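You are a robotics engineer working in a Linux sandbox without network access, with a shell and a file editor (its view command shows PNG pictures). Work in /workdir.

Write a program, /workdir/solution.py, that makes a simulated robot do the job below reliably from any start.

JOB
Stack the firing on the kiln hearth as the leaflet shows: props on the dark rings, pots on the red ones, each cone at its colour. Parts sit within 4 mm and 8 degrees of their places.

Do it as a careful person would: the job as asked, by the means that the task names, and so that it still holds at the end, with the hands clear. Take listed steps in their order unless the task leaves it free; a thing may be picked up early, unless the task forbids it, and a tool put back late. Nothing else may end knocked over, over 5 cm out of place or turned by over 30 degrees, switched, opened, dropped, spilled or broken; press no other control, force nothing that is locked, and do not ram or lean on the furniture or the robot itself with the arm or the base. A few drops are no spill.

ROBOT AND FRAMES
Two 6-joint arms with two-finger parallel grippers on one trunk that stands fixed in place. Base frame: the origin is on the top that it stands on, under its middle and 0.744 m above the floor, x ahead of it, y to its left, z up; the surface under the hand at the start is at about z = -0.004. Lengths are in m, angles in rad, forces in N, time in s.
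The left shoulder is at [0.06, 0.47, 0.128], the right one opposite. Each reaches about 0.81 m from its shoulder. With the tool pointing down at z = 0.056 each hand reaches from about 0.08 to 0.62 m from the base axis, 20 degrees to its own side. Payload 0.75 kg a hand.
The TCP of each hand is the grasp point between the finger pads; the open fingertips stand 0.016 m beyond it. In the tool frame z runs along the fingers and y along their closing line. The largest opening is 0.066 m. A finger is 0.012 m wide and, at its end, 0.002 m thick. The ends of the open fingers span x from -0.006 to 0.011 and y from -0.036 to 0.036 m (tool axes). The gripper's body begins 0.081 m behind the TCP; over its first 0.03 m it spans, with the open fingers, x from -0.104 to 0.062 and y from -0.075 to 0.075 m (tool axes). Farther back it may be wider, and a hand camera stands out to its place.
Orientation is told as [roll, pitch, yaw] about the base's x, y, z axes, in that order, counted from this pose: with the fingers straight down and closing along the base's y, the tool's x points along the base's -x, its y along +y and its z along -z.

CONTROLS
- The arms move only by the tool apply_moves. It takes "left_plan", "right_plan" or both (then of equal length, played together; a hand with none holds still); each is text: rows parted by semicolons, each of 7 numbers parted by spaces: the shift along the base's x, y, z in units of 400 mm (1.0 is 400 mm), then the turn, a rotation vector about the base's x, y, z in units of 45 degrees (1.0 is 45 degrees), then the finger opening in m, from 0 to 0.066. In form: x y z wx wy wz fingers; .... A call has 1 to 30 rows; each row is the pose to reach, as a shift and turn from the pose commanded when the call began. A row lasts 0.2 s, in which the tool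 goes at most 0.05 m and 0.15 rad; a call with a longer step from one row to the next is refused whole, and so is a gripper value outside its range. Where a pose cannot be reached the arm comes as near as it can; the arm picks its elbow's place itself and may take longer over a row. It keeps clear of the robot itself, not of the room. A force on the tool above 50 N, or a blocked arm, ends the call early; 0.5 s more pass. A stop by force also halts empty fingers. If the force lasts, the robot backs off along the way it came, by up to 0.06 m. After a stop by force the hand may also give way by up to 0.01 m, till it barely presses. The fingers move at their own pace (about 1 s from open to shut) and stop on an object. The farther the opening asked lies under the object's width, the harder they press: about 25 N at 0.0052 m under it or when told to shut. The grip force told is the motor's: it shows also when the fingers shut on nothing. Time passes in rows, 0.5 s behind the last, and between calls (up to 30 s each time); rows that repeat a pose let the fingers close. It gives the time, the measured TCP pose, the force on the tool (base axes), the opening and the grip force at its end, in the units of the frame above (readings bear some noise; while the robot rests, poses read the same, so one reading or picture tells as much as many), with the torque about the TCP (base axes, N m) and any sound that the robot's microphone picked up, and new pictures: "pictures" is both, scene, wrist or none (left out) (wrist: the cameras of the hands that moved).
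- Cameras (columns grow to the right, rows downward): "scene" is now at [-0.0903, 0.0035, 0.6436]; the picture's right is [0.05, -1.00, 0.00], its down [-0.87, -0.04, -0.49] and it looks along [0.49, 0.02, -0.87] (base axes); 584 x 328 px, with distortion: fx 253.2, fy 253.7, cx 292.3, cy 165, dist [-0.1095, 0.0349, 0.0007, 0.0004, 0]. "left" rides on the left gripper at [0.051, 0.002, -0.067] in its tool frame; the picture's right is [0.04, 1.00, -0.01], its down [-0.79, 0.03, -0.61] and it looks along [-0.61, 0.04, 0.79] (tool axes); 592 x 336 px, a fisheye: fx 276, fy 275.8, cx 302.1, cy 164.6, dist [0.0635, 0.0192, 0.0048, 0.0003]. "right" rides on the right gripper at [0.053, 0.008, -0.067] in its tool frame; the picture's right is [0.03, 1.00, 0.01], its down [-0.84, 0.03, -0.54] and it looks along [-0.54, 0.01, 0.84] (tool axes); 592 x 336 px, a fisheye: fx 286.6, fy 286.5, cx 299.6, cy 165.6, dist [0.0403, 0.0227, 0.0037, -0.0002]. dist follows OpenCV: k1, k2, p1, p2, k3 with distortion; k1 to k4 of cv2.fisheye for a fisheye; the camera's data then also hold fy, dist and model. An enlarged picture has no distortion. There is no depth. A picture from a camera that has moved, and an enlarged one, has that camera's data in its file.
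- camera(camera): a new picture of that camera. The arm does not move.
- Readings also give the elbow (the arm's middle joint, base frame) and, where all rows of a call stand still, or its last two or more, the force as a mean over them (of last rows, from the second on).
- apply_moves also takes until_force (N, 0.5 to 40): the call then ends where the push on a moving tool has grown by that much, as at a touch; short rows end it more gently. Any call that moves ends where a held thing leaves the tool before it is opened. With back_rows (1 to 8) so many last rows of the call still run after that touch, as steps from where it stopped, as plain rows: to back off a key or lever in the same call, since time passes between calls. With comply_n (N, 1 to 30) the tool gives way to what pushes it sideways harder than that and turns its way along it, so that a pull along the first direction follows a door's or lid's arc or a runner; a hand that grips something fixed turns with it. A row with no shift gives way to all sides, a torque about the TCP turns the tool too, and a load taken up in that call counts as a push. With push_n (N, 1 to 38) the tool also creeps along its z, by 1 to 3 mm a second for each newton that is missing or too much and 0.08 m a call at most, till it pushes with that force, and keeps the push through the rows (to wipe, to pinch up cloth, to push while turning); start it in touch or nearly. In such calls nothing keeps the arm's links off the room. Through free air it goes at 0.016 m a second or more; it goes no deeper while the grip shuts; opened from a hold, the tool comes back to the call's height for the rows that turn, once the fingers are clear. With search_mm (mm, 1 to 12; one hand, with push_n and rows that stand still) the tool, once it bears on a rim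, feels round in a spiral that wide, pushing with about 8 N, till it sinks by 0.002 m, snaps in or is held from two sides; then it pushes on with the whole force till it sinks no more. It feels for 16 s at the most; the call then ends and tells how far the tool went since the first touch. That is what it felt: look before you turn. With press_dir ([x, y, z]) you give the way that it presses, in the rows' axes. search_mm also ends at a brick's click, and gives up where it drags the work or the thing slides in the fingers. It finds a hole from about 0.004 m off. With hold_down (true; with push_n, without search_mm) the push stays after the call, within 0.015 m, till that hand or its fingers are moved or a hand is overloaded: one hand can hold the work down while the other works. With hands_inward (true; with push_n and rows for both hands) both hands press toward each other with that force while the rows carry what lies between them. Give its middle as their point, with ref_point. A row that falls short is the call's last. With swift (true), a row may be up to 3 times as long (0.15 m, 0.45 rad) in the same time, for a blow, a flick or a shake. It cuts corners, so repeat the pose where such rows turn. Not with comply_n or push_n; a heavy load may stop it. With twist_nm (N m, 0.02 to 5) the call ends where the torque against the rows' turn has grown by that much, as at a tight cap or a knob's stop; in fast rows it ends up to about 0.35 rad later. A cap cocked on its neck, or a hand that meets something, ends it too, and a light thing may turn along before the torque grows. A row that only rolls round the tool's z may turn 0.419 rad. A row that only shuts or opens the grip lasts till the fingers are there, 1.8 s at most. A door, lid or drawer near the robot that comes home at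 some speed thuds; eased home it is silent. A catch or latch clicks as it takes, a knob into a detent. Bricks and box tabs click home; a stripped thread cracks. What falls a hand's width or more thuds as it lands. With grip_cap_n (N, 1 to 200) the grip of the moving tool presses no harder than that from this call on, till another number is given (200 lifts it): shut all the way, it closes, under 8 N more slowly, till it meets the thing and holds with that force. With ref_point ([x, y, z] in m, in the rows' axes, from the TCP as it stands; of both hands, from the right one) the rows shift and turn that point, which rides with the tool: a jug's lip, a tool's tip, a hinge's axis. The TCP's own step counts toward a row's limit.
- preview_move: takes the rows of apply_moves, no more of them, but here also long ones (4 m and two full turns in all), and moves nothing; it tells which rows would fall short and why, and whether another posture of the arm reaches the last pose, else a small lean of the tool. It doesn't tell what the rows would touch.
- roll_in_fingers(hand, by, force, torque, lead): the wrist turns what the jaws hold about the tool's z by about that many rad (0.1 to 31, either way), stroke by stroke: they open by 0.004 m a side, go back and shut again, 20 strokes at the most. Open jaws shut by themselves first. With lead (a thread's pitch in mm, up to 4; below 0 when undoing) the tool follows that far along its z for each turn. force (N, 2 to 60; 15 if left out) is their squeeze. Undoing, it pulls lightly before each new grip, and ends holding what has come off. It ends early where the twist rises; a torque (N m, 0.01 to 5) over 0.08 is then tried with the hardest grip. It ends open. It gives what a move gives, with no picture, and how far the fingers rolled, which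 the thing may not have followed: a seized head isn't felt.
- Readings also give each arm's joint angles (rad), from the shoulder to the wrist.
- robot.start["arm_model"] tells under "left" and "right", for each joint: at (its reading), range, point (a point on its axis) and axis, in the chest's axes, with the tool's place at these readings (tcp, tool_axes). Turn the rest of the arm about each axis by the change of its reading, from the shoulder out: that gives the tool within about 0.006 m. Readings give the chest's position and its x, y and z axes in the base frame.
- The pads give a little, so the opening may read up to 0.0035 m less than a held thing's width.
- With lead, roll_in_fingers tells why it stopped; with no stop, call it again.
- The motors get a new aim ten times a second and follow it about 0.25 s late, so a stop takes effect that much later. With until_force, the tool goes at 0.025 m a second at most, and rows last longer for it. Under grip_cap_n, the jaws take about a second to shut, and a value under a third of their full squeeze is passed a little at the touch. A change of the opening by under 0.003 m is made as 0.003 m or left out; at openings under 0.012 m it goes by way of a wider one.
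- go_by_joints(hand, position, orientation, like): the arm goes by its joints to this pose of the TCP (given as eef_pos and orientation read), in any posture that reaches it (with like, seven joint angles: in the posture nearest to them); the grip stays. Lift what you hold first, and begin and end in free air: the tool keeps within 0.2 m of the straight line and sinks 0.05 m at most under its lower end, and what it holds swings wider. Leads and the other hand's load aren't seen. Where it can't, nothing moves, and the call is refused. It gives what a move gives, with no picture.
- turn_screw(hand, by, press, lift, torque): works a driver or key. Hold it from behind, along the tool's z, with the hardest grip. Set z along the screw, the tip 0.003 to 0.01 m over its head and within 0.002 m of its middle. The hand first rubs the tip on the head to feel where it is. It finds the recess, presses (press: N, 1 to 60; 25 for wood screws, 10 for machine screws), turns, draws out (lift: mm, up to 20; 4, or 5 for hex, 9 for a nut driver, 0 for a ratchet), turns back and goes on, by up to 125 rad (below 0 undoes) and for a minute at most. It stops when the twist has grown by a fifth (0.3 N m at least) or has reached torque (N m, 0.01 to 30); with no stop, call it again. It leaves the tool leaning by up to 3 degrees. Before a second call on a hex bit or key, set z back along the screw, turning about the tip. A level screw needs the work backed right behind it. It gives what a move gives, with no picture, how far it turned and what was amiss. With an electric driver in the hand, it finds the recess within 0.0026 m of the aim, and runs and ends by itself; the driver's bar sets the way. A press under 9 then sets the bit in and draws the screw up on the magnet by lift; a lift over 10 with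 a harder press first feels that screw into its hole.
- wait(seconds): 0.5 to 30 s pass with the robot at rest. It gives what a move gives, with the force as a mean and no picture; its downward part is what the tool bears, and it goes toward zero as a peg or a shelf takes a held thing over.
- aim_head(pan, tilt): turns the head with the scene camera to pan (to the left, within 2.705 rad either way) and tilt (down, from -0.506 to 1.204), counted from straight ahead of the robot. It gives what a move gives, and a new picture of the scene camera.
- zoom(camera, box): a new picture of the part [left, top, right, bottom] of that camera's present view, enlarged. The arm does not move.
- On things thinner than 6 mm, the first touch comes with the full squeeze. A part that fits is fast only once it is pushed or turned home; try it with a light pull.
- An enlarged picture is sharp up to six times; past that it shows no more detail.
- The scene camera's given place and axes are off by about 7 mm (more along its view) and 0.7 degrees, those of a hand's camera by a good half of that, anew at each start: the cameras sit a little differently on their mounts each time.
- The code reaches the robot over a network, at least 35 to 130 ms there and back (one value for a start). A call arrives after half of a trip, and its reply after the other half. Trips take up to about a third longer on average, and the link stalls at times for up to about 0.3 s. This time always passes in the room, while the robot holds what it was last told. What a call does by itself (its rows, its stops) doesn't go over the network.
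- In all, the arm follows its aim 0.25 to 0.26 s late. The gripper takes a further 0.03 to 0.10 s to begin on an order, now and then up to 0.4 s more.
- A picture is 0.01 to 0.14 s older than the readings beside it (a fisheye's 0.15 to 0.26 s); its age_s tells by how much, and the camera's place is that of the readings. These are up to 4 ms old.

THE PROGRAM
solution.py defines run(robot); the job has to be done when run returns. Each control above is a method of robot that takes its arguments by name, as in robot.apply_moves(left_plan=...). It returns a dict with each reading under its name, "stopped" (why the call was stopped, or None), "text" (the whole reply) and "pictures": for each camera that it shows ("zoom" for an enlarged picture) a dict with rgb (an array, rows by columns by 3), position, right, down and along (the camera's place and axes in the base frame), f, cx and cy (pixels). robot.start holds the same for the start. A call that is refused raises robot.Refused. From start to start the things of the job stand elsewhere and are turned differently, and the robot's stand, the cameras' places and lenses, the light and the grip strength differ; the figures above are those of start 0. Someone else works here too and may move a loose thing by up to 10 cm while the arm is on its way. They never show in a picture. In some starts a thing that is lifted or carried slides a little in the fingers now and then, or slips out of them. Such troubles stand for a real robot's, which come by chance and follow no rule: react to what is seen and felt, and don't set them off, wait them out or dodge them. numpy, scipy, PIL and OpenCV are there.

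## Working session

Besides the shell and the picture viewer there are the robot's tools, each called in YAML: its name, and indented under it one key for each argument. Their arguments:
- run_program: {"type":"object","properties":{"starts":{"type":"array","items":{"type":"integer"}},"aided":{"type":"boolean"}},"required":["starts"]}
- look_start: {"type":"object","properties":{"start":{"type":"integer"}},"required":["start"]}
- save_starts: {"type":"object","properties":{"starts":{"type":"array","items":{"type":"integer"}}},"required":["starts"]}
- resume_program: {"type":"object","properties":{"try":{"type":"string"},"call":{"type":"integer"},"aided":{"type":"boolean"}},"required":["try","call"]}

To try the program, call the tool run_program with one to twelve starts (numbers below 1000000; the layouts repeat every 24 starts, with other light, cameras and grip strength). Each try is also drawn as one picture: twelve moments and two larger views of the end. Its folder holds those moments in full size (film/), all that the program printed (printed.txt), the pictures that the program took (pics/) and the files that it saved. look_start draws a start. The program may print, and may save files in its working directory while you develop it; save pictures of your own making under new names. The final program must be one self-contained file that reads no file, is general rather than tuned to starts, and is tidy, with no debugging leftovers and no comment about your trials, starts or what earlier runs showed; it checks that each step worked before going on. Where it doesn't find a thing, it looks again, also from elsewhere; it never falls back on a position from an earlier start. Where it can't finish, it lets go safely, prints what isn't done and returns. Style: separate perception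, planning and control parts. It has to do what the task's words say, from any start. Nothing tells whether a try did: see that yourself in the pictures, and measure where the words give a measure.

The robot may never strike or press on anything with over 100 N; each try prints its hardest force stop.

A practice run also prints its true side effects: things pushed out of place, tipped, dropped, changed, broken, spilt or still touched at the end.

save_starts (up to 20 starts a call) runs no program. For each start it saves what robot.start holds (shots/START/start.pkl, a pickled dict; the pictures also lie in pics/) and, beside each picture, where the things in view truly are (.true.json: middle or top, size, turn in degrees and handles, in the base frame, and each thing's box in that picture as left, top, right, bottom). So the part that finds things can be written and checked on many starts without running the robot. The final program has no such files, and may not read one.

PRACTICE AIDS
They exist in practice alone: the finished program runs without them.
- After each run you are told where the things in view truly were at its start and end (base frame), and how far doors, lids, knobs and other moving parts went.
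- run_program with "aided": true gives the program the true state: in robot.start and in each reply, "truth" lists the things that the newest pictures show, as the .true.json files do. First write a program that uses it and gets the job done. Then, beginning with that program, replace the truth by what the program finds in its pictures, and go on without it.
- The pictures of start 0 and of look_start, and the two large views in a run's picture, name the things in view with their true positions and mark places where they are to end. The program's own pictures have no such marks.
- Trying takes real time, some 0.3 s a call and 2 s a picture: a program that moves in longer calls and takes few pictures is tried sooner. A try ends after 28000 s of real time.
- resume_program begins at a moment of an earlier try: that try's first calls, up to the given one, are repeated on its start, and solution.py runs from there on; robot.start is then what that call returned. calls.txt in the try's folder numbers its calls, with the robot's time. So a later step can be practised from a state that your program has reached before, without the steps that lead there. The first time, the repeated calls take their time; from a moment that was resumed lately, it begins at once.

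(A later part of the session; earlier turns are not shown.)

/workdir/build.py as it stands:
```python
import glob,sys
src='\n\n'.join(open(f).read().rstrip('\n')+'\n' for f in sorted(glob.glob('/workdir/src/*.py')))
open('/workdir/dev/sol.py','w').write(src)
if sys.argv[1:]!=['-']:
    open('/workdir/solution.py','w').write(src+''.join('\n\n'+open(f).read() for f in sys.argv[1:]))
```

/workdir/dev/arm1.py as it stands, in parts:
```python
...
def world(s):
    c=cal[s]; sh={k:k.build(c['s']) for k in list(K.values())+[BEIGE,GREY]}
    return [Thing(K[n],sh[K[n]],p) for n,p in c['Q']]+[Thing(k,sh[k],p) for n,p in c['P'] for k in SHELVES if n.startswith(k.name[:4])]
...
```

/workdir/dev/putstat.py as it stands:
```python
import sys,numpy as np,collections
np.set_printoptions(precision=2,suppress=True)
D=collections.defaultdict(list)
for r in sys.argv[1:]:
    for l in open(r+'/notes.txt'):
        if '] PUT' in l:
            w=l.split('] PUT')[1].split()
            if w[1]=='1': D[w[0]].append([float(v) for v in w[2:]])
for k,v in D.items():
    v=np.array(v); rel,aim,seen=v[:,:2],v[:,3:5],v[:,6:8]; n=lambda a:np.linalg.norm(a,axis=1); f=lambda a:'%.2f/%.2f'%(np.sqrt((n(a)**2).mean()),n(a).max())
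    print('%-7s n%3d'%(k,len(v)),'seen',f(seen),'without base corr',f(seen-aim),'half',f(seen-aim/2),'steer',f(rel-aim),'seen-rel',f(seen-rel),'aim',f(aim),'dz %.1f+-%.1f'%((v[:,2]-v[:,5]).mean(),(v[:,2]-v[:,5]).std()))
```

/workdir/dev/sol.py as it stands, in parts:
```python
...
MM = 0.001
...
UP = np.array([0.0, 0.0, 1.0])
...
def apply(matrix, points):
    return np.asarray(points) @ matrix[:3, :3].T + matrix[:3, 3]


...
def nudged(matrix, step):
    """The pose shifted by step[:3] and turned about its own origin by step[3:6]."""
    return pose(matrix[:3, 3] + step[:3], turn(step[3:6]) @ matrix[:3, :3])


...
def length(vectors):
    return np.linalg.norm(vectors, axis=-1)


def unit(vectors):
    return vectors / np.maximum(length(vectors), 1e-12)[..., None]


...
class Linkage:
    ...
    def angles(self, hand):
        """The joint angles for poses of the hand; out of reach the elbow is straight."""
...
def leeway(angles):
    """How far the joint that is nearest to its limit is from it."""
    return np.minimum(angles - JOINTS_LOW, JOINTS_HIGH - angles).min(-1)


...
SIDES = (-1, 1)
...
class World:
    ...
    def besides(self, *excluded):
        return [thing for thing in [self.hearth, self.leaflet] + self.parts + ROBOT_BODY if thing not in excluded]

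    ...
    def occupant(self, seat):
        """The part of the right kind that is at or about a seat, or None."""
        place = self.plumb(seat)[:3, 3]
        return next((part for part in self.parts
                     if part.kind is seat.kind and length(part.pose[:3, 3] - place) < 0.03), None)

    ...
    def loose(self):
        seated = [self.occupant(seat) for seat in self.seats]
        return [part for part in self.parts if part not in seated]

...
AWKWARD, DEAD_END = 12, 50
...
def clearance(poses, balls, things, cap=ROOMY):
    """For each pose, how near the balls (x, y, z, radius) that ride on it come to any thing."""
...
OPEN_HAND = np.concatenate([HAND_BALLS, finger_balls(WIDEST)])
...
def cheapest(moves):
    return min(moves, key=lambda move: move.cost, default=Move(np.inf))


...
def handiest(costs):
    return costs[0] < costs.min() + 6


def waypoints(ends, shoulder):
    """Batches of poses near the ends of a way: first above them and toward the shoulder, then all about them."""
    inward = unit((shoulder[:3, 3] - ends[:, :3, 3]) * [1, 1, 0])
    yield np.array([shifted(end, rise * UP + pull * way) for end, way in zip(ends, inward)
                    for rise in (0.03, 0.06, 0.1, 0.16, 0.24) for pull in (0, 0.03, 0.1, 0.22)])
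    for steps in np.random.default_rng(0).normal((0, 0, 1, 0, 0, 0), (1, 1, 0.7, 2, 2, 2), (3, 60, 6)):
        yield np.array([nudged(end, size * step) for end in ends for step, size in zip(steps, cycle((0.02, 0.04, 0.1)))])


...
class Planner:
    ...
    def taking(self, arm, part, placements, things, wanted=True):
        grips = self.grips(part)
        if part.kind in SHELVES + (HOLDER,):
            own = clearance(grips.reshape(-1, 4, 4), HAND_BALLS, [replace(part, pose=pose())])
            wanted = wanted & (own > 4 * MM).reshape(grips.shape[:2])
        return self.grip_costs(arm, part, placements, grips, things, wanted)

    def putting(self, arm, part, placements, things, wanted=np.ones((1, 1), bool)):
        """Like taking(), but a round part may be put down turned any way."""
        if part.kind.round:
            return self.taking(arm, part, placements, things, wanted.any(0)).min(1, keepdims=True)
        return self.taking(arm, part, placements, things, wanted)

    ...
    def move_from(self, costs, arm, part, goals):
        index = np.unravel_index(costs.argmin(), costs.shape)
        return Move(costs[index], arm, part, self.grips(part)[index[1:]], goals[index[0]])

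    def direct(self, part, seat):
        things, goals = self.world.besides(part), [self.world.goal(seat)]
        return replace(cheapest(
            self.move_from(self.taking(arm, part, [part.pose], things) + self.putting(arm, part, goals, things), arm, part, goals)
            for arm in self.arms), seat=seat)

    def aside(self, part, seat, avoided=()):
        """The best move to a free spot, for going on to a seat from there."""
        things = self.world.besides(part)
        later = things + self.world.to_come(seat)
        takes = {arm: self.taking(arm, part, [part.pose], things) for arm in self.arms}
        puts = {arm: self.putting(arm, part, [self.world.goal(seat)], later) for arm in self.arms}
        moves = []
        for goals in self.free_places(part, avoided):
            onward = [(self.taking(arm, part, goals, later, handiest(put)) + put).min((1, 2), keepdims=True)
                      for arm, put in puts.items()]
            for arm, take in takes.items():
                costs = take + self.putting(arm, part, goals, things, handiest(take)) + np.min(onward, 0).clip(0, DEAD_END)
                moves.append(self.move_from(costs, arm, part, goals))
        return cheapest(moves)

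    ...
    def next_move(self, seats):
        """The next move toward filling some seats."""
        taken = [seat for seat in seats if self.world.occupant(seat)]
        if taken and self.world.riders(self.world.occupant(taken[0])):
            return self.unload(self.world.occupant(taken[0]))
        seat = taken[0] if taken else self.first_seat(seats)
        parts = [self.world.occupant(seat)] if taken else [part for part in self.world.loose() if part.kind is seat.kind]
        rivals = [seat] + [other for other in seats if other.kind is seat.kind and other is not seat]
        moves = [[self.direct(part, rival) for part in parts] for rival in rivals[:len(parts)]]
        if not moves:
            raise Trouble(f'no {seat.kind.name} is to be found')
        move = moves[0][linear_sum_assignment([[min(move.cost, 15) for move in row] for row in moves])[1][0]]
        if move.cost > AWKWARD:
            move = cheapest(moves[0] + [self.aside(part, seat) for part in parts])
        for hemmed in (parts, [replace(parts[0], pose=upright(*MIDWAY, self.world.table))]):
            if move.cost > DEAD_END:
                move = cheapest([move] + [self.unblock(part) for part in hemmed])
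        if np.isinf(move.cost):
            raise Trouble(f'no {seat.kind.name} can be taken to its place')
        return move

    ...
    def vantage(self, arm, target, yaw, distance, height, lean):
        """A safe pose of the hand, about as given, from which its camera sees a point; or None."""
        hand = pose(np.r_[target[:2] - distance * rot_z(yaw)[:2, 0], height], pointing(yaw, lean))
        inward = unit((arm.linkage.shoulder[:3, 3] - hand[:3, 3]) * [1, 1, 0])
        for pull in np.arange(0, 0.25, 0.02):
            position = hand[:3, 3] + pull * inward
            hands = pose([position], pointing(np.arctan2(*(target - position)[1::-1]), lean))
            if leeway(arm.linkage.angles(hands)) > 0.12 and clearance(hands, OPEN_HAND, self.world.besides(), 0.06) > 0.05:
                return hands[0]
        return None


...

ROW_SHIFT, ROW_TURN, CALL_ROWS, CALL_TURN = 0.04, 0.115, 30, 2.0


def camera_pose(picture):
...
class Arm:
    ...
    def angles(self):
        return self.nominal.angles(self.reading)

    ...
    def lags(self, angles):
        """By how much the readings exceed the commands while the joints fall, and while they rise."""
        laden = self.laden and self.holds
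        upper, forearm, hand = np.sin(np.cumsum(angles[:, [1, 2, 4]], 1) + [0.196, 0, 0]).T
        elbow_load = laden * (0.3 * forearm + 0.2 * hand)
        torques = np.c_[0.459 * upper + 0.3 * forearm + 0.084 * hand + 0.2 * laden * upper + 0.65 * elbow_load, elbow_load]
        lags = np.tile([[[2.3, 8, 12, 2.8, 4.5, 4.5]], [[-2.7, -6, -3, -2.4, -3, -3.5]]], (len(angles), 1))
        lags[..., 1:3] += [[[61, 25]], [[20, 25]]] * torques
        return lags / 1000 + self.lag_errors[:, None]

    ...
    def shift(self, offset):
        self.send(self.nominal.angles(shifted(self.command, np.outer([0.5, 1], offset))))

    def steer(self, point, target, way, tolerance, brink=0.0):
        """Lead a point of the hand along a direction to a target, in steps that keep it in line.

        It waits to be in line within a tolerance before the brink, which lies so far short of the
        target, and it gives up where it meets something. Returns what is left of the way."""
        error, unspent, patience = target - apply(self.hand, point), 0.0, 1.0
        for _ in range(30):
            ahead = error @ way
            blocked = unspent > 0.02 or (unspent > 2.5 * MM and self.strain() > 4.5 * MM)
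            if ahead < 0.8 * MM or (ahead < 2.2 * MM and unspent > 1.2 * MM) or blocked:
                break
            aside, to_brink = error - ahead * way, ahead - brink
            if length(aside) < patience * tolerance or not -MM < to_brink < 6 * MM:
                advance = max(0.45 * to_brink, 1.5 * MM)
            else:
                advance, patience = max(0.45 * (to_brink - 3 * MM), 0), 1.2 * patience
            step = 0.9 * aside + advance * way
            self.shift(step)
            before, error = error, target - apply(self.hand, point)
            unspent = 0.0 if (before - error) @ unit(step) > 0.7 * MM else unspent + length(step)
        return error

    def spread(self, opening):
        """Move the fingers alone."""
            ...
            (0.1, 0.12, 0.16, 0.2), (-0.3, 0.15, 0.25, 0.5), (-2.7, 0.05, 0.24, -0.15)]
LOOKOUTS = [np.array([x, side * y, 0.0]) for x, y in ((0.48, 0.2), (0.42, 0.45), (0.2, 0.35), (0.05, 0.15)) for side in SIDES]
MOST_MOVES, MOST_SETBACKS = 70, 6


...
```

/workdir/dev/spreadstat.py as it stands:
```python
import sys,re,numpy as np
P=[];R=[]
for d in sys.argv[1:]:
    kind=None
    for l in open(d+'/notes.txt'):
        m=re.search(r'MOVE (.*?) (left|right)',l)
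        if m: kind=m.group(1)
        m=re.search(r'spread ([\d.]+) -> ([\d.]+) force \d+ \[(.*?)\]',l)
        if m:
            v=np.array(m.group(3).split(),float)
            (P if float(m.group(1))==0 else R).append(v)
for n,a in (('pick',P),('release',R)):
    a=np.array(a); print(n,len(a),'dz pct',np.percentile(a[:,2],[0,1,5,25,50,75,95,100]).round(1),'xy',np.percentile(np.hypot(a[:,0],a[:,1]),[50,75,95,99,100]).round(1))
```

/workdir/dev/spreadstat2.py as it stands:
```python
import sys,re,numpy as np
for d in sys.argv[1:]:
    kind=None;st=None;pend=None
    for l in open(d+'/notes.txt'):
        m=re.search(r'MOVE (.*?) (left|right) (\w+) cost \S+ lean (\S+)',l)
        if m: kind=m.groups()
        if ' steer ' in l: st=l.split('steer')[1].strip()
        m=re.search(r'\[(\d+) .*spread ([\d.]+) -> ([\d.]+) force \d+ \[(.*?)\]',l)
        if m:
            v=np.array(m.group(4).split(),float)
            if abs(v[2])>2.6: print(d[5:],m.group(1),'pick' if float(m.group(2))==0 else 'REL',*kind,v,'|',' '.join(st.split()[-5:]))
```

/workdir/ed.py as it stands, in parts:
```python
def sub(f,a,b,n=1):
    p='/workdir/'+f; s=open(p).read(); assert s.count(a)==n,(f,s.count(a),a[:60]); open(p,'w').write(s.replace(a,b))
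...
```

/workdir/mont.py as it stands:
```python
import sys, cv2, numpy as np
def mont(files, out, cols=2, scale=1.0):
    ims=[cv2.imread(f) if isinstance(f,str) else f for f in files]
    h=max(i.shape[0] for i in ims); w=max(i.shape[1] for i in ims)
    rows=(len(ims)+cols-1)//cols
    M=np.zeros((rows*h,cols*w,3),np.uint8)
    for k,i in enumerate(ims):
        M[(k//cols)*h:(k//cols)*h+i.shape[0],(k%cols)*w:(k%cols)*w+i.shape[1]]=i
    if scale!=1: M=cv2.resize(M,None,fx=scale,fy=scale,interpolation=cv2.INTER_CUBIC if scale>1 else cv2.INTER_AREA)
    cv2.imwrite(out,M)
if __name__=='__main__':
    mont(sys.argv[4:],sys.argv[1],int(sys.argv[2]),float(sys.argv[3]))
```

```bash
cd /workdir && d=runs/034_start242; python3 mont.py /tmp/m.png 3 0.8 $d/o0401.jpg $d/o0403.jpg $d/o0411.jpg; sed -n 349,373p $d/notes.txt | cut -c1-200; grep -n "^40[3-9]\|^410" $d/calls.txt | cut -c1-220
```

```text
[412 t616 c54] MOVE vase left seat cost 4.8 lean 20 from [367.5 -42.4 107.2] yaw -94 tilt 0 to [372.8 -42.4 107.2] yaw -94 tilt 0
[413 t623 c54]     glide 529mm [ 1.1 -0.8  0.7] at [364. -20. 208.] gap 57.1
[414 t623 c54]   near vase 0.97 [1.4 1.4 0.3] [ 0.2 -0.1 -0. ]
[415 t625 c54]     glide 45mm [-0.3 -0.5  0.5] at [367. -34. 166.] gap 57.1
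[416 t625 c54]   near vase 0.85 [-0.2  0.1 -0.5] [0.1 0.  0. ]
[421 t630 c54]   steer 20.2/0.8 11.4/0.9 5.8/0.8 3.3/0.8 1.2/1.3 -2.8/2.5
[422 t632 c54]     glide 22mm [1.1 1.  1.6] at [368. -32. 166.] gap 57.1
[423 t632 c54]   near vase 0.87 [ 0.1 -0.4  0.3] [ 0.1  0.  -0. ]
[434 t643 c54]   steer 21.2/1.5 20.9/3.0 10.6/0.6 10.8/1.6 5.7/0.4 4.6/0.6 2.5/0.5 2.5/0.2 2.5/0.2 2.6/0.5 2.2/2.0 -2.9/1.7
[435 t645 c54]   spread 0.0 -> 38.4 force 33 [-0.1  0.2 -0.5] [0.1 0.  0. ]
[436 t647 c54]     glide 20mm [-0.4  0.1 -2.1] at [368. -39. 161.] gap 38.4
[437 t648 c54]     glide 5mm [-1.   1.  -1.1] at [371. -39. 162.] gap 38.4
[438 t648 c54]   held vase 0.94 [-0.2  0.1 -0.3] [ 0.3  0.2 -0. ]
[438 t648 c54]   base beige shelf 0.68 [ 1.3  0.1 -0.4] [0.  0.  0.1]
[439 t650 c54]     glide 6mm [-1.8  0.3  0.1] at [372. -40. 157.] gap 38.4
[440 t650 c54]   held vase 0.94 [ 0.  -0.1 -0.1] [0.1 0.1 0. ]
[440 t650 c55]   base beige shelf 0.64 [ 1.   0.1 -0.5] [0.  0.  0.2]
[444 t654 c55]   steer 14.0/1.6 12.8/1.0 1.8/1.1 1.7/1.1 1.8/0.9
[445 t656 c55]   spread 56.8 -> 56.4 force 0 [ 0.1 -0.2 -0.3] [0. 0. 0.]
[446 t658 c55]     glide 20mm [-1.1 -0.8  3.1] at [371. -33. 166.] gap 56.4
[447 t660 c55]     glide 43mm [0.4 0.4 0.5] at [368. -16. 206.] gap 56.4
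[448 t665 c55]     glide 526mm [-0.1  0.4  0.1] at [300. 500. 280.] gap 56.4
[449 t665 c55] REVIEW beige shelf  0.96 1.3/0.3; tall prop  0.96 1.1/0.0; tall prop  0.97 1.6/0.0; tall prop  0.96 0.8/0.0; vase  0.87 1.1/0.0; vase  0.87 0.8/0.0;
[450 t665 c55] PUT vase 1 1.35 0.87 1.39 0.96 0.10 -0.46 -0.18 -0.47 0.00
[450 t665 c56] MOVE grey shelf left seat cost 4.8 lean -20 from [317.3 398.6  12.9] yaw 89 tilt 0 to [377.2  23.5 176.4] yaw -94 tilt 0
403:403 603.1 s zoom
404:404 604.3 s apply_moves
405:405 605.4 s apply_moves
406:406 606.3 s apply_moves
407:407 607.9 s apply_moves
408:408 609.7 s apply_moves
409:409 611.9 s apply_moves
410:410 616.5 s apply_moves
```

View /tmp/m.png

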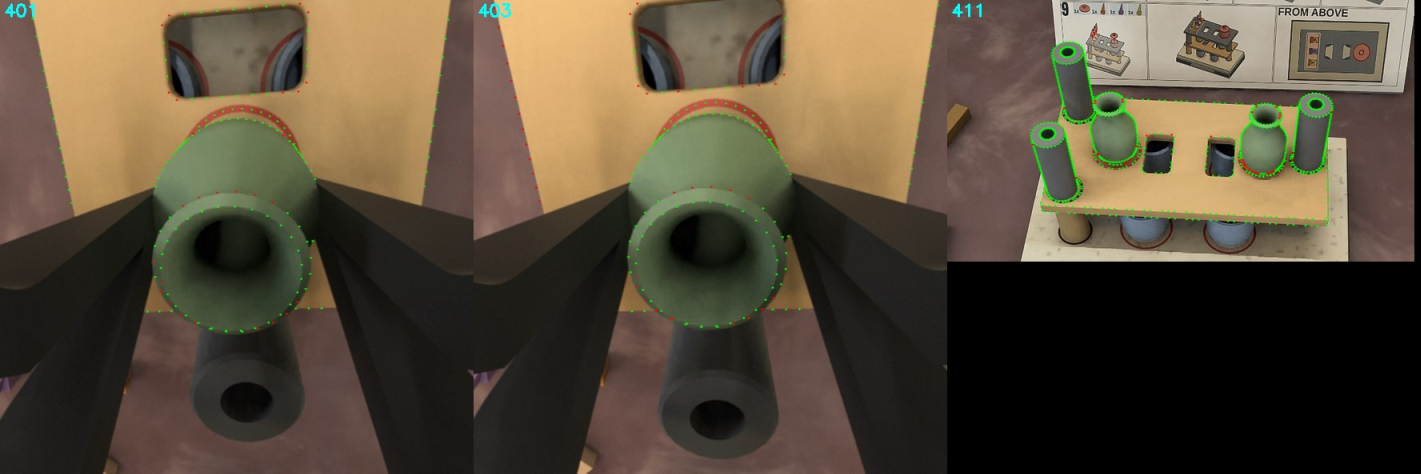

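```bash
cd /workdir && cp -r src src_bak_034 && cat > /tmp/e.py <<'E'
import sys; sys.path.insert(0,'/workdir')
from ed import *
sub('30_planning.py','''    for steps in np.random.default_rng(0).normal((0, 0, 1, 0, 0, 0), (1, 1, 0.7, 2, 2, 2), (3, 60, 6)):
        yield np.array([nudged(end, size * step) for end in ends for step, size in zip(steps, cycle((0.02, 0.04, 0.1)))])
''','''    sizes = np.resize((0.02, 0.04, 0.1), (60, 1))
    for steps in sizes * np.random.default_rng(0).normal((0, 0, 1, 0, 0, 0), (1, 1, 0.7, 2, 2, 2), (3, 60, 6)):
        yield np.array([nudged(end, step) for end in ends for step in steps])
''')
sub('30_planning.py','''        return replace(cheapest(
            self.move_from(self.taking(arm, part, [part.pose], things) + self.putting(arm, part, goals, things), arm, part, goals)
            for arm in self.arms), seat=seat)
''','''        costs = {arm: self.taking(arm, part, [part.pose], things) + self.putting(arm, part, goals, things)
                 for arm in self.arms}
        return replace(cheapest(self.move_from(costs[arm], arm, part, goals) for arm in self.arms), seat=seat)
''')
sub('30_planning.py','''            onward = [(self.taking(arm, part, goals, later, handiest(put)) + put).min((1, 2), keepdims=True)
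                      for arm, put in puts.items()]
''','''            onward = np.min([self.taking(arm, part, goals, later, handiest(put)) + put
                             for arm, put in puts.items()], (0, 2, 3))[:, None, None]
''')
sub('30_planning.py','np.min(onward, 0).clip(0, DEAD_END)','onward.clip(0, DEAD_END)')
sub('30_planning.py','''        parts = [self.world.occupant(seat)] if taken else [part for part in self.world.loose() if part.kind is seat.kind]
''','''        spares = [part for part in self.world.loose() if part.kind is seat.kind]
        parts = [self.world.occupant(seat)] if taken else spares
''')
sub('30_planning.py','''            if leeway(arm.linkage.angles(hands)) > 0.12 and clearance(hands, OPEN_HAND, self.world.besides(), 0.06) > 0.05:
''','''            room = clearance(hands, OPEN_HAND, self.world.besides(), 0.06)
            if room > 0.05 and leeway(arm.linkage.angles(hands)) > 0.12:
''')
sub('40_control.py','''        torques = np.c_[0.459 * upper + 0.3 * forearm + 0.084 * hand + 0.2 * laden * upper + 0.65 * elbow_load, elbow_load]
''','''        shoulder_load = (0.459 + 0.2 * laden) * upper + 0.3 * forearm + 0.084 * hand + 0.65 * elbow_load
''')
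sub('40_control.py','* torques','* np.c_[shoulder_load, elbow_load]')
sub('50_job.py','''LOOKOUTS = [np.array([x, side * y, 0.0]) for x, y in ((0.48, 0.2), (0.42, 0.45), (0.2, 0.35), (0.05, 0.15)) for side in SIDES]
''','''LOOKOUTS = [np.array([x, side * y, 0.0])
            for x, y in ((0.48, 0.2), (0.42, 0.45), (0.2, 0.35), (0.05, 0.15)) for side in SIDES]
''')
sub('40_control.py','''            unspent = 0.0 if (before - error) @ unit(step) > 0.7 * MM else unspent + length(step)
        return error
''','''            unspent = 0.0 if (before - error) @ unit(step) > 0.7 * MM else unspent + length(step)
        self.shift(RELIEF * UP)
        return target - apply(self.hand, point)
''')
sub('40_control.py','''target, and it gives up where it meets something. Returns what is left of the way."""''','''target, and it gives up where it meets something. In the end it takes the downward push off.
        Returns what is left of the way."""''')
sub('40_control.py','''CALL_TURN = 0.04, 0.115, 30, 2.0
''','''CALL_TURN = 0.04, 0.115, 30, 2.0
RELIEF = 2.5 * MM
''')
E
cat ed.py | head -20; python3 /tmp/e.py && python3 build.py dev/debug.py && python3 -c "
import ast;ast.parse(open('/workdir/solution.py').read())"; python3 -m pyflakes dev/sol.py 2>&1 | head
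```

```text
def sub(f,a,b,n=1):
    p='/workdir/'+f; s=open(p).read(); assert s.count(a)==n,(f,s.count(a),a[:60]); open(p,'w').write(s.replace(a,b))
def between(f,a,z,b):
    """replace from the start of a up to (not including) z"""
    p='/workdir/'+f; s=open(p).read(); assert s.count(a)==1,(f,s.count(a),a); i=s.index(a); j=s.index(z,i+len(a)) if z else len(s); open(p,'w').write(s[:i]+b+s[j:])
python3.13: No module named pyflakesTraceback (most recent call last):
  File "/tmp/e.py", line 3, in <module>
    sub('30_planning.py','''    for steps in np.random.default_rng(0).normal((0, 0, 1, 0, 0, 0), (1, 1, 0.7, 2, 2, 2), (3, 60, 6)):
    ~~~^^^^^^^^^^^^^^^^^^^^^^^^^^^^^^^^^^^^^^^^^^^^^^^^^^^^^^^^^^^^^^^^^^^^^^^^^^^^^^^^^^^^^^^^^^^^^^^^^^^^^^^^^^^^^^^^^^^^^^^^^^^^
            yield np.array([nudged(end, size * step) for end in ends for step, size in zip(steps, cycle((0.02, 0.04, 0.1)))])
            ^^^^^^^^^^^^^^^^^^^^^^^^^^^^^^^^^^^^^^^^^^^^^^^^^^^^^^^^^^^^^^^^^^^^^^^^^^^^^^^^^^^^^^^^^^^^^^^^^^^^^^^^^^^^^^^^^
    ...<2 lines>...
            yield np.array([nudged(end, step) for end in ends for step in steps])
            ^^^^^^^^^^^^^^^^^^^^^^^^^^^^^^^^^^^^^^^^^^^^^^^^^^^^^^^^^^^^^^^^^^^^^
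    ''')
    ^^^^
  File "/workdir/ed.py", line 2, in sub
    p='/workdir/'+f; s=open(p).read(); assert s.count(a)==n,(f,s.count(a),a[:60]); open(p,'w').write(s.replace(a,b))
                       ~~~~^^^
FileNotFoundError: [Errno 2] No such file or directory: '/workdir/30_planning.py'
```

```bash
cd /workdir && sed -i "s#^sub('#sub('src/#" /tmp/e.py && python3 /tmp/e.py && python3 build.py dev/debug.py && cat > dev/unused.py <<'E'
import ast,re,collections
s=open('/workdir/dev/sol.py').read(); t=ast.parse(s)
cnt=collections.Counter(re.findall(r'[A-Za-z_]\w*',re.sub(r'""".*?"""|#.*?\n','',s,flags=re.S)))
for n in ast.walk(t):
    if isinstance(n,(ast.FunctionDef,ast.ClassDef)) and cnt[n.name]<2: print('unused',n.name)
    if isinstance(n,ast.Name) and isinstance(n.ctx,ast.Store) and cnt[n.id]<2: print('unused',n.id,n.lineno)
    if isinstance(n,ast.Attribute) and isinstance(n.ctx,ast.Store) and cnt[n.attr]<2: print('unused attr',n.attr,n.lineno)
    if isinstance(n,ast.alias) and cnt[n.asname or n.name]<2: print('unused import',n.name)
    if isinstance(n,ast.FunctionDef):
        st={x.id for x in ast.walk(n) if isinstance(x,ast.Name) and isinstance(x.ctx,ast.Store)}|{a.arg for a in n.args.args}
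        ld={x.id for x in ast.walk(n) if isinstance(x,ast.Name) and isinstance(x.ctx,ast.Load)}
        if st-ld-{'_'}: print('local',n.name,st-ld)
print(len(s.split('\n')),'lines; longest',max(map(len,s.split('\n'))))
E
python3 dev/unused.py
```

```text
unused run
2304 lines; longest 120
```

run_program:
  starts: [264,266,267,272]
  aided: true

```text
start 264: the program ran to its end; ended at 1120 s after 754 calls; force stops 0; side effects: none; picture: runs/035_start264/film.png
truly, at the start (base frame, m): short prop middle [0.198, 0.061, 0.02], turned 98.0 degrees; short prop middle [0.236, 0.036, 0.02], turned -59.0 degrees; short prop middle [0.118, 0.022, 0.02], turned -133.0 degrees; tall prop middle [0.442, -0.166, 0.028], turned -154.0 degrees; tall prop middle [0.474, -0.128, 0.028], turned -32.0 degrees; tall prop middle [0.099, -0.026, 0.028], turned -21.0 degrees; beige kiln shelf middle [0.278, 0.381, 0.014], turned -83.0 degrees; grey kiln shelf middle [0.434, 0.373, 0.014], turned -83.0 degrees; tasting cup middle [0.503, -0.066, 0.015], turned 156.0 degrees; tasting cup middle [0.534, -0.202, 0.015], turned 167.0 degrees; tasting cup middle [0.068, -0.137, 0.015], turned 74.0 degrees; tasting cup middle [0.25, -0.086, 0.015], turned 20.0 degrees; bud vase middle [0.157, 0.332, 0.023], turned -69.0 degrees; bud vase middle [0.503, -0.336, 0.023], turned -155.0 degrees; salt jar middle [0.355, -0.283, 0.014], turned 102.0 degrees; salt jar lid middle [0.294, -0.169, 0.009], turned 72.0 degrees
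truly, at the end (base frame, m): short prop middle [0.407, 0.171, 0.063], turned 85.0 degrees; short prop middle [0.322, 0.168, 0.063], turned 25.0 degrees; short prop middle [0.371, -0.03, 0.063], turned -43.0 degrees; tall prop middle [0.321, 0.167, 0.128], turned -175.0 degrees; tall prop middle [0.372, -0.031, 0.128], turned -23.0 degrees; beige kiln shelf middle [0.367, 0.069, 0.092], turned -88.0 degrees; grey kiln shelf middle [0.368, 0.069, 0.165], turned -88.0 degrees; tasting cup middle [0.334, 0.031, 0.058], turned 136.0 degrees; tasting cup middle [0.404, 0.032, 0.058], turned 147.0 degrees; tasting cup middle [0.331, 0.104, 0.058], turned -18.0 degrees; tasting cup middle [0.403, 0.106, 0.058], turned -31.0 degrees; bud vase middle [0.365, 0.13, 0.124], turned -96.0 degrees; bud vase middle [0.37, 0.007, 0.124], turned 72.0 degrees; salt jar middle [0.369, -0.003, 0.188], turned 63.0 degrees; salt jar lid middle [0.369, -0.005, 0.213], turned 6.0 degrees; cone plaque middle [0.366, 0.147, 0.176], turned -89.0 degrees
The firing is stacked.
calls 754 cpu 157

start 266: the program ran to its end; ended at 1580 s after 1026 calls; force stops 0; side effects: none; picture: runs/035_start266/film.png
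truly, at the start (base frame, m): short prop middle [0.24, 0.099, 0.024], turned -144.0 degrees; short prop middle [0.144, 0.046, 0.024], turned 81.0 degrees; short prop middle [0.311, -0.228, 0.024], turned -108.0 degrees; tall prop middle [0.214, 0.159, 0.032], turned 14.0 degrees; tall prop middle [0.169, 0.301, 0.032], turned 80.0 degrees; tall prop middle [0.517, -0.074, 0.032], turned -142.0 degrees; beige kiln shelf middle [0.502, 0.331, 0.017], turned 95.0 degrees; grey kiln shelf middle [0.316, 0.4, 0.017], turned 89.0 degrees; tasting cup middle [0.338, -0.313, 0.019], turned -74.0 degrees; tasting cup middle [0.402, -0.192, 0.019], turned 145.0 degrees; tasting cup middle [0.094, -0.239, 0.019], turned 109.0 degrees; tasting cup middle [0.521, 0.003, 0.019], turned 54.0 degrees; bud vase middle [0.487, -0.324, 0.027], turned 21.0 degrees; bud vase middle [0.402, -0.414, 0.027], turned -140.0 degrees; salt jar middle [0.346, -0.381, 0.018], turned -102.0 degrees; salt jar lid middle [0.184, -0.039, 0.012], turned -88.0 degrees
truly, at the end (base frame, m): short prop middle [0.341, 0.136, 0.07], turned -166.0 degrees; short prop middle [0.434, 0.13, 0.07], turned 70.0 degrees; short prop middle [0.373, -0.08, 0.07], turned -67.0 degrees; tall prop middle [0.434, 0.13, 0.14], turned 37.0 degrees; tall prop middle [0.342, 0.138, 0.14], turned 92.0 degrees; tall prop middle [0.373, -0.081, 0.14], turned -132.0 degrees; beige kiln shelf middle [0.381, 0.027, 0.101], turned -94.0 degrees; grey kiln shelf middle [0.38, 0.026, 0.179], turned -94.0 degrees; tasting cup middle [0.346, 0.069, 0.065], turned 31.0 degrees; tasting cup middle [0.416, -0.017, 0.065], turned 156.0 degrees; tasting cup middle [0.338, -0.011, 0.065], turned -180.0 degrees; tasting cup middle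 [0.421, 0.064, 0.065], turned 110.0 degrees; bud vase middle [0.385, 0.093, 0.135], turned 41.0 degrees; bud vase middle [0.376, -0.04, 0.135], turned 125.0 degrees; salt jar middle [0.377, -0.051, 0.204], turned -16.0 degrees; salt jar lid middle [0.377, -0.052, 0.231], turned -47.0 degrees
Setback: the left arm did not get there: stopped in row 7 (left hand): the held thing left the tool.
Setback: the right arm did not get there: stopped in row 8 (right hand): the held thing left the tool.
The firing is stacked.
calls 1026 cpu 160

start 267: the program ran to its end; ended at 1411 s after 974 calls; force stops 0; side effects: none; picture: runs/035_start267/film.png
truly, at the start (base frame, m): short prop middle [0.128, -0.113, 0.015], turned 51.0 degrees; short prop middle [0.193, 0.076, 0.015], turned -155.0 degrees; short prop middle [0.167, -0.031, 0.015], turned -67.0 degrees; tall prop middle [0.243, -0.05, 0.022], turned -127.0 degrees; tall prop middle [0.141, 0.101, 0.022], turned 117.0 degrees; tall prop middle [0.26, -0.198, 0.022], turned -124.0 degrees; beige kiln shelf middle [0.245, 0.298, 0.007], turned -90.0 degrees; grey kiln shelf middle [0.424, 0.276, 0.006], turned -101.0 degrees; tasting cup middle [0.413, -0.205, 0.011], turned 0.0 degrees; tasting cup middle [0.112, -0.332, 0.011], turned 71.0 degrees; tasting cup middle [0.417, -0.269, 0.011], turned -15.0 degrees; tasting cup middle [0.298, -0.436, 0.011], turned -119.0 degrees; bud vase middle [0.502, -0.304, 0.018], turned -90.0 degrees; bud vase middle [0.254, 0.01, 0.018], turned -1.0 degrees; salt jar middle [0.309, -0.273, 0.01], turned -95.0 degrees; salt jar lid middle [0.502, -0.181, 0.004], turned 60.0 degrees
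truly, at the end (base frame, m): short prop middle [0.381, -0.105, 0.056], turned 106.0 degrees; short prop middle [0.361, 0.088, 0.056], turned 177.0 degrees; tall prop middle [0.361, 0.091, 0.118], turned 164.0 degrees; tall prop middle [0.383, -0.105, 0.118], turned -131.0 degrees; beige kiln shelf middle [0.393, -0.01, 0.083], turned -96.0 degrees; grey kiln shelf middle [0.393, -0.01, 0.153], turned -96.0 degrees; tasting cup middle [0.422, -0.049, 0.051], turned -37.0 degrees; tasting cup middle [0.429, 0.021, 0.051], turned -85.0 degrees; tasting cup middle [0.355, -0.043, 0.051], turned 36.0 degrees; tasting cup middle [0.363, 0.028, 0.051], turned -109.0 degrees; bud vase middle [0.387, -0.068, 0.114], turned -35.0 degrees; bud vase middle [0.398, 0.05, 0.114], turned 68.0 degrees; salt jar middle [0.386, -0.079, 0.175], turned -130.0 degrees; salt jar lid middle [0.387, -0.08, 0.199], turned 30.0 degrees; cone plaque middle [0.401, 0.066, 0.164], turned -96.0 degrees; yellow cone middle [0.37, 0.07, 0.193], turned -97.0 degrees
Setback: the short prop is not where it was.
The firing is stacked.
calls 974 cpu 102

start 272: the program ran to its end; ended at 1437 s after 972 calls; force stops 0; side effects: none; picture: runs/035_start272/film.png
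truly, at the start (base frame, m): short prop middle [0.225, 0.037, 0.018], turned -102.0 degrees; short prop middle [0.099, 0.062, 0.018], turned 50.0 degrees; short prop middle [0.113, 0.015, 0.018], turned 88.0 degrees; tall prop middle [0.188, -0.168, 0.025], turned 33.0 degrees; tall prop middle [0.249, -0.166, 0.025], turned -125.0 degrees; tall prop middle [0.221, -0.251, 0.025], turned -144.0 degrees; beige kiln shelf middle [0.423, 0.279, 0.012], turned -85.0 degrees; grey kiln shelf middle [0.259, 0.282, 0.012], turned -98.0 degrees; tasting cup middle [0.47, -0.374, 0.013], turned -12.0 degrees; tasting cup middle [0.343, -0.321, 0.013], turned -4.0 degrees; tasting cup middle [0.29, -0.441, 0.013], turned 165.0 degrees; tasting cup middle [0.416, -0.494, 0.013], turned 63.0 degrees; bud vase middle [0.378, -0.376, 0.021], turned -169.0 degrees; bud vase middle [0.428, -0.293, 0.021], turned -70.0 degrees; salt jar middle [0.253, -0.061, 0.012], turned -85.0 degrees; salt jar lid middle [0.161, -0.338, 0.007], turned -123.0 degrees
truly, at the end (base frame, m): short prop middle [0.335, 0.044, 0.06], turned -86.0 degrees; short prop middle [0.382, -0.154, 0.06], turned -136.0 degrees; tall prop middle [0.336, 0.042, 0.125], turned -63.0 degrees; tall prop middle [0.383, -0.154, 0.125], turned -158.0 degrees; beige kiln shelf middle [0.38, -0.054, 0.089], turned -89.0 degrees; grey kiln shelf middle [0.38, -0.055, 0.161], turned -89.0 degrees; tasting cup middle [0.415, -0.091, 0.056], turned 29.0 degrees; tasting cup middle [0.414, -0.018, 0.056], turned 65.0 degrees; tasting cup middle [0.345, -0.093, 0.056], turned -79.0 degrees; tasting cup middle [0.343, -0.02, 0.056], turned 28.0 degrees; bud vase middle [0.381, -0.116, 0.12], turned 140.0 degrees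; salt jar middle [0.381, -0.127, 0.184], turned -84.0 degrees; salt jar lid middle [0.38, -0.126, 0.209], turned 22.0 degrees; cone plaque middle [0.376, 0.021, 0.172], turned -89.0 degrees; yellow cone middle [0.344, 0.02, 0.202], turned -89.0 degrees; purple cone middle [0.376, 0.022, 0.202], turned -89.0 degrees
Setback: the right arm did not get there: stopped in row 7 (right hand): the held thing left the tool.
Setback: the vase is not where it was.
Setback: the right arm did not get there: stopped in row 6 (right hand): the held thing left the tool.
The firing is stacked.
calls 972 cpu 121
```

```bash
cd /workdir && python3 dev/spreadstat.py runs/035_*; python3 dev/putstat.py runs/035_*; python3 dev/spreadstat2.py runs/035_* | grep -v shelf | cut -c1-170; grep -h "MOVE\|TROUBLE" runs/035_start267/notes.txt | cut -c1-150; python3 - <<'E'
import re,glob,numpy as np
D=[]
for f in glob.glob('/workdir/runs/035_*/notes.txt'):
    for l in open(f):
        if ' steer ' in l:
            s=[tuple(map(float,x.split('/'))) for x in l.split('steer')[1].split()]
            if len(s)>2: D.append((s[-1][0]-s[-2][0],s[-2][1],s[-1][1]))
D=np.array(D); print(len(D),np.percentile(D[:,0],[0,1,5,25,50,75,95,99,100]).round(1),np.sqrt((D[:,1:]**2).mean(0)))
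E
```

```text
pick 108 dz pct [-1.8 -0.5 -0.4  0.   0.   0.   0.5  2.3] xy [0.5 0.8 1.4 1.6 1.7]
release 104 dz pct [-2.8 -2.6 -1.6 -0.1  0.   0.1  1.8 25.7] xy [0.4 0.7 1.5 2.  2.3]
prop    n 25 seen 1.14/2.13 without base corr 1.38/2.59 half 1.22/2.36 steer 0.92/1.71 seen-rel 1.13/2.25 aim 0.71/1.13 dz 0.2+-0.5
cup     n 18 seen 3.02/9.38 without base corr 3.08/9.39 half 3.04/9.38 steer 0.86/1.59 seen-rel 3.10/9.77 aim 0.39/0.72 dz 0.5+-0.7
shelf   n  8 seen 1.11/1.62 without base corr 1.20/1.70 half 1.15/1.66 steer 0.86/1.61 seen-rel 1.04/1.63 aim 0.17/0.31 dz 0.3+-0.8
vase    n 10 seen 1.26/2.59 without base corr 1.42/2.91 half 1.33/2.75 steer 0.91/1.57 seen-rel 1.09/1.50 aim 0.41/0.69 dz -0.0+-0.4
jar     n  4 seen 0.99/1.40 without base corr 0.97/1.52 half 0.87/1.23 steer 0.54/0.71 seen-rel 0.91/1.28 aim 0.91/1.26 dz -0.2+-0.1
holder  n  4 seen 1.22/1.48 without base corr 0.64/0.92 half 0.83/1.20 steer 0.58/0.81 seen-rel 0.49/0.68 aim 1.02/1.32 dz 0.6+-0.1
lid     n  4 seen 0.89/1.34 without base corr 0.79/1.35 half 0.73/1.22 steer 0.57/0.73 seen-rel 0.62/0.90 aim 0.85/1.14 dz 0.2+-0.3
cone    n 12 seen 0.93/1.75 without base corr 0.68/1.03 half 0.74/1.39 steer 0.83/1.62 seen-rel 0.54/0.80 aim 0.68/1.52 dz 0.6+-0.4
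035_start267 345 REL cup right seat 10 [-0.4 -1.3 -2.8] | 7.2/1.1 3.6/1.5 1.5/0.6 0.3/0.3 0.3/0.3
[47 t92 c34] MOVE short prop left seat cost 3.5 lean 10 from [159.8 -30.5  -7.9] yaw -0 tilt 0 to [436.9  78.2  34. ] yaw -97 tilt 0
[51 t103 c34] TROUBLE the short prop is not where it was
[64 t113 c39] MOVE short prop left seat cost 6.6 lean 20 from [105.7  44.9  -7.9] yaw -0 tilt 0 to [436.9  78.2  34. ] yaw -97 tilt 0
[95 t161 c41] MOVE short prop left seat cost 3.1 lean 0 from [186.7  77.3  -7.9] yaw -0 tilt 0 to [355.4  87.6  34. ] yaw -97 tilt 0
[123 t201 c42] MOVE short prop right seat cost 3.2 lean 0 from [ 120.3 -111.5   -7.9] yaw -0 tilt 0 to [ 374.5 -106.1   34. ] yaw -97 tilt 0
[159 t248 c46] MOVE cup right seat cost 6.6 lean -30 from [ 101.8 -331.4   -7.9] yaw -0 tilt 0 to [422.7  19.8  34. ] yaw -97 tilt 0
[190 t296 c49] MOVE cup right seat cost 3.5 lean 10 from [ 404.2 -206.7   -7.9] yaw -0 tilt 0 to [414.6 -50.6  34. ] yaw -97 tilt 0
[220 t339 c51] MOVE cup right seat cost 3.3 lean 0 from [ 408.3 -270.1   -7.9] yaw -0 tilt 0 to [347.9 -43.   34. ] yaw -97 tilt 0
[249 t382 c53] MOVE cup right seat cost 3.4 lean 0 from [342.4 -50.6  34. ] yaw 53 tilt 0 to [347.9 -43.   34. ] yaw -97 tilt 0
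[285 t428 c54] MOVE cup right seat cost 3.6 lean 0 from [352.8 -37.4  34. ] yaw 53 tilt 0 to [347.9 -43.   34. ] yaw -97 tilt 0
[316 t470 c56] MOVE cup right seat cost 4.7 lean 10 from [ 286.8 -436.1   -7.9] yaw -0 tilt 0 to [356.   27.4  34. ] yaw -97 tilt 0
[350 t516 c58] MOVE beige shelf left seat cost 5.2 lean -20 from [240.5 298.1   3.8] yaw -90 tilt 5 to [385.3 -11.6  80.7] yaw -97 tilt 0
[382 t565 c60] MOVE tall prop left seat cost 3.6 lean 10 from [236.2 -50.2  -7.9] yaw -0 tilt 0 to [437.1  78.7  89.1] yaw -96 tilt 0
[410 t606 c62] MOVE tall prop left seat cost 3.1 lean 0 from [135.7 102.3  -7.9] yaw -0 tilt 0 to [355.5  87.7  89.1] yaw -96 tilt 0
[438 t647 c64] MOVE tall prop right seat cost 3.1 lean 0 from [ 251.5 -198.5   -7.9] yaw -0 tilt 0 to [ 375.4 -105.8   89.1] yaw -96 tilt 0
[474 t692 c66] MOVE vase right seat cost 5.1 lean 20 from [247.2  10.5  -7.9] yaw -0 tilt 0 to [392.3  47.1  89.1] yaw -96 tilt 0
[504 t737 c68] MOVE vase right seat cost 3.3 lean 0 from [ 493.2 -305.8   -7.9] yaw -0 tilt 0 to [379.4 -69.7  89.1] yaw -96 tilt 0
[533 t778 c70] MOVE grey shelf left ASIDE cost 9.6 lean 0 from [419.7 274.7   3.5] yaw -101 tilt 5 to [ 45.  225.   -7.9] yaw 90 tilt 0
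[566 t829 c71] MOVE grey shelf left seat cost 6.2 lean -30 from [ 45.2 227.7 -10.5] yaw 90 tilt 1 to [385.3 -11.6 150.6] yaw -97 tilt 0
[600 t882 c73] MOVE jar right seat cost 3.6 lean 10 from [ 300.1 -273.6   -7.9] yaw -0 tilt 0 to [377.6 -80.5 159. ] yaw -96 tilt 0
[628 t921 c76] MOVE cone holder right ASIDE cost 7.1 lean 0 from [ 511.6 -484.6   -7.9] yaw 19 tilt 0 to [180.   15.   -7.9] yaw 180 tilt 0
[661 t975 c79] MOVE cone holder left seat cost 4.0 lean 10 from [180.   15.4  -7.9] yaw -180 tilt 0 to [393.9  62.7 159. ] yaw -96 tilt 0
[711 t1038 c81] MOVE lid right seat cost 4.0 lean 10 from [ 494.3 -183.3   -7.9] yaw -0 tilt 0 to [378.1 -80.4 187.9] yaw -36 tilt 0
[755 t1092 c85] MOVE orange cone right ASIDE cost 8.0 lean 0 from [ 438.1 -309.6   -7.9] yaw -93 tilt 0 to [210.   60.   -7.9] yaw -30 tilt 0
[786 t1141 c88] MOVE orange cone left seat cost 4.8 lean -20 from [208.7  59.9  -7.9] yaw -30 tilt 0 to [426.   59.4 165.8] yaw -97 tilt 0
[823 t1196 c93] MOVE purple cone right ASIDE cost 8.2 lean 0 from [ 198.  -123.6   -7.9] yaw -2 tilt 0 to [210.    0.   -7.9] yaw -30 tilt 0
[854 t1243 c94] MOVE purple cone left seat cost 5.1 lean -10 from [209.4  -0.2  -7.9] yaw -30 tilt 0 to [394.4  64.2 165.8] yaw -97 tilt 0
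[888 t1294 c98] MOVE yellow cone right ASIDE cost 7.9 lean 0 from [ 106.1 -252.    -7.9] yaw 105 tilt 0 to [210.    0.   -7.9] yaw 180 tilt 0
[918 t1341 c99] MOVE yellow cone left seat cost 4.5 lean 10 from [209.6  -0.4  -7.9] yaw 180 tilt 0 to [362.9  68.1 165.8] yaw -97 tilt 0
228 [-1.1 -1.  -0.5 -0.1  0.   0.   0.3  2.2  4.2] [1.13156467 1.19703581]
```

```bash
cd /workdir && cat n.sh; ./n.sh runs/035_start267 232 316 | grep -v "glide [0-9][0-9][0-9]mm" | cut -c1-200
```

```text
#!/bin/bash
# n.sh run from to
awk -v a=$2 -v b=$3 '{n=substr($1,2)+0} n>=a && n<=b' /workdir/runs/$1/notes.txt | sed -E 's/ t[0-9]+ c[0-9]+\]/]/; s/ +/ /g' | cut -c1-${4:-170}awk: fatal: cannot open file `/workdir/runs/runs/035_start267/notes.txt' for reading: No such file or directory
```

```bash
cd /workdir && ./n.sh 035_start267 222 316 | grep -v "glide [0-9][0-9][0-9]mm"
```

```text
[222] near cup 0.99 [ 0.2 -0.3 0.8] [-0.3 -0. -0. ]
[223] glide 45mm [ 0.8 -0.4 0.7] at [ 409. -267. 49.] gap 57.4
[224] near cup 0.99 [ 0.3 -0.1 -0.1] [-0.1 -0. -0. ]
[229] steer 20.3/0.8 11.5/1.2 6.3/0.6 3.5/1.0 0.6/0.8 0.4/0.8
[230] spread 0.0 -> 36.5 force 32 [-0.1 -0.5 0. ] [0. 0.1 0.1]
[231] glide 20mm [ 0.1 0.1 -0.5] at [ 408. -267. 49.] gap 36.5
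[232] glide 30mm [-1.3 -0.9 -0.2] at [ 407. -268. 78.] gap 36.5
[235] held cup 0.96 [-0.7 0.2 0.1] [-0.1 -0. 0. ]
[235] base hearth 0.52 [-0.3 0.2 -0.2] [-0. -0. 0.]
[236] glide 7mm [-0.1 -0.6 -0.2] at [346. -42. 84.] gap 36.5
[237] held cup 0.96 [ 0.1 -0. 0.1] [-0.1 -0. 0. ]
[237] base hearth 0.43 [ 0.2 -0.1 -0.2] [-0. -0. -0.1]
[242] steer 13.9/0.7 8.8/1.5 2.8/0.8 1.0/0.8 -0.1/0.9 0.0/0.8
[243] spread 57.1 -> 57.8 force 0 [ 0.3 -0.2 -0. ] [-0.1 -0.1 -0. ]
[244] glide 20mm [-1.5 -1.2 -0.1] at [344. -42. 90.] gap 57.8
[245] glide 46mm [-1.3 -0.8 0.3] at [344. -42. 136.] gap 57.8
[248] REVIEW short prop 0.98 1.2/0.0; short prop 0.97 1.2/0.0; short prop 0.96 2.1/0.0; cup 0.96 0.6/0.0; cup 0.96 0.9/0.0; cup 0.95 9.4/0.0;
[249] PUT cup 1 -0.20 0.61 -0.13 0.18 -0.11 -0.16 -5.49 -7.60 0.00
[249] MOVE cup right seat cost 3.4 lean 0 from [342.4 -50.6 34. ] yaw 53 tilt 0 to [347.9 -43. 34. ] yaw -97 tilt 0
[252] near cup 1.00 [ 0.5 -0.3 -0.1] [-0.1 -0.2 0. ]
[253] glide 45mm [ 0.5 0.9 -1. ] at [341. -48. 88.] gap 57.8
[254] near cup 0.99 [ 0.2 0.4 -0.3] [-0. -0.1 -0. ]
[260] steer 18.8/0.7 13.0/0.3 6.8/0.5 3.0/0.9 1.9/0.5 -0.0/0.5 -0.0/0.5
[261] spread 0.0 -> 36.5 force 30 [ 0.2 -0.1 0.1] [-0.1 -0.1 0. ]
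[262] glide 20mm [ 0.4 2. -1.1] at [340. -47. 89.] gap 36.5
[263] glide 8mm [0.4 1. 0.4] at [345. -40. 90.] gap 36.1
[264] held cup 0.96 [-0.1 -0. 0.1] [-0. -0.1 -0. ]
[264] base hearth 0.51 [ 0.3 0.1 -0.1] [ 0. -0. 0.]
[265] glide 7mm [ 0.4 1.2 -0.2] at [346. -40. 84.] gap 36.1
[266] held cup 0.96 [-0. 0. 0.] [ 0. 0. -0.]
[266] base hearth 0.48 [-0.1 -0.1 -0.2] [-0. -0. -0.1]
[270] steer 13.9/1.7 6.0/0.7 3.3/1.5 0.5/2.0 1.6/1.9
[271] glide 13mm [-0.5 0. -1.7] at [345. -41. 82.] gap 36.1
[272] held cup 0.96 [-0. 0. -0.] [ 0. 0. -0.]
[272] base hearth 0.44 [ 0.2 -0.3 -0.1] [-0. -0. -0.1]
[278] steer 12.2/0.8 12.8/1.7 8.0/2.1 3.9/0.3 1.6/0.9 1.6/0.8 1.4/0.9
[279] spread 57.1 -> 57.4 force 0 [ 0.1 -0.5 1.7] [ 0.1 -0.2 0. ]
[280] glide 20mm [-1.6 -0.2 -0.1] at [344. -43. 92.] gap 57.4
[281] glide 46mm [ 0.4 0.2 -0.8] at [346. -43. 137.] gap 57.4
[284] REVIEW short prop 0.98 1.2/0.0; short prop 0.96 1.3/0.0; short prop 0.96 2.1/0.0; cup 0.96 0.6/0.0; cup 0.94 0.9/0.0; cup 0.94 7.4/0.0;
[285] PUT cup 1 0.44 -1.13 1.29 0.15 -0.31 -0.10 4.89 5.57 0.00
[285] MOVE cup right seat cost 3.6 lean 0 from [352.8 -37.4 34. ] yaw 53 tilt 0 to [347.9 -43. 34. ] yaw -97 tilt 0
[288] near cup 1.00 [ 0.6 -0.3 -0.4] [-0.1 -0.2 0. ]
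[289] glide 48mm [-1. 1. 0.1] at [349. -35. 89.] gap 57.4
[290] near cup 0.99 [ 0.1 -0.2 -0.2] [-0. -0.2 -0. ]
[297] steer 19.8/1.5 12.3/0.4 4.8/0.4 3.2/0.5 1.9/0.9 1.1/0.4 -1.5/0.7 -1.5/0.7
[298] spread 0.0 -> 36.1 force 31 [ 0.3 -0.2 -0. ] [-0.1 -0.1 0.1]
[299] glide 20mm [-0.1 -0.3 -1.1] at [351. -37. 87.] gap 36.1
[300] glide 7mm [ 0.1 -1. -1.4] at [346. -42. 87.] gap 36.1
[301] held cup 0.96 [-0.1 0. 0.3] [-0.1 -0.1 0. ]
[301] base hearth 0.51 [-0. -0.4 -0.2] [-0. -0. 0.]
[302] glide 5mm [-1.4 -0.6 -0.7] at [344. -42. 81.] gap 36.1
[303] held cup 0.97 [ 0. -0. 0.] [-0. 0. 0.]
[303] base hearth 0.45 [-0.2 -0.2 -0.1] [ 0. -0. 0.]
[309] steer 13.2/1.6 7.4/0.7 3.8/1.0 3.0/0.9 1.4/0.8 1.0/0.8 0.5/0.8
[310] spread 57.1 -> 57.0 force 0 [-0.5 -0.1 -0.3] [-0.1 -0.1 -0. ]
[311] glide 20mm [-0.5 1.1 -1.3] at [346. -41. 87.] gap 57.0
[312] glide 47mm [-0.3 -1.4 0.9] at [346. -44. 134.] gap 57.0
[315] REVIEW short prop 0.98 1.2/0.0; short prop 0.96 1.3/0.0; short prop 0.96 2.1/0.0; cup 0.96 0.6/0.0; cup 0.93 0.9/0.0; cup 0.95 0.7/0.0;
[316] PUT cup 1 0.33 -0.81 0.40 -0.22 -0.17 -0.11 -0.30 -0.67 -0.00
[316] MOVE cup right seat cost 4.7 lean 10 from [ 286.8 -436.1 -7.9] yaw -0 tilt 0 to [356. 27.4 34. ] yaw -97 tilt 0
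```

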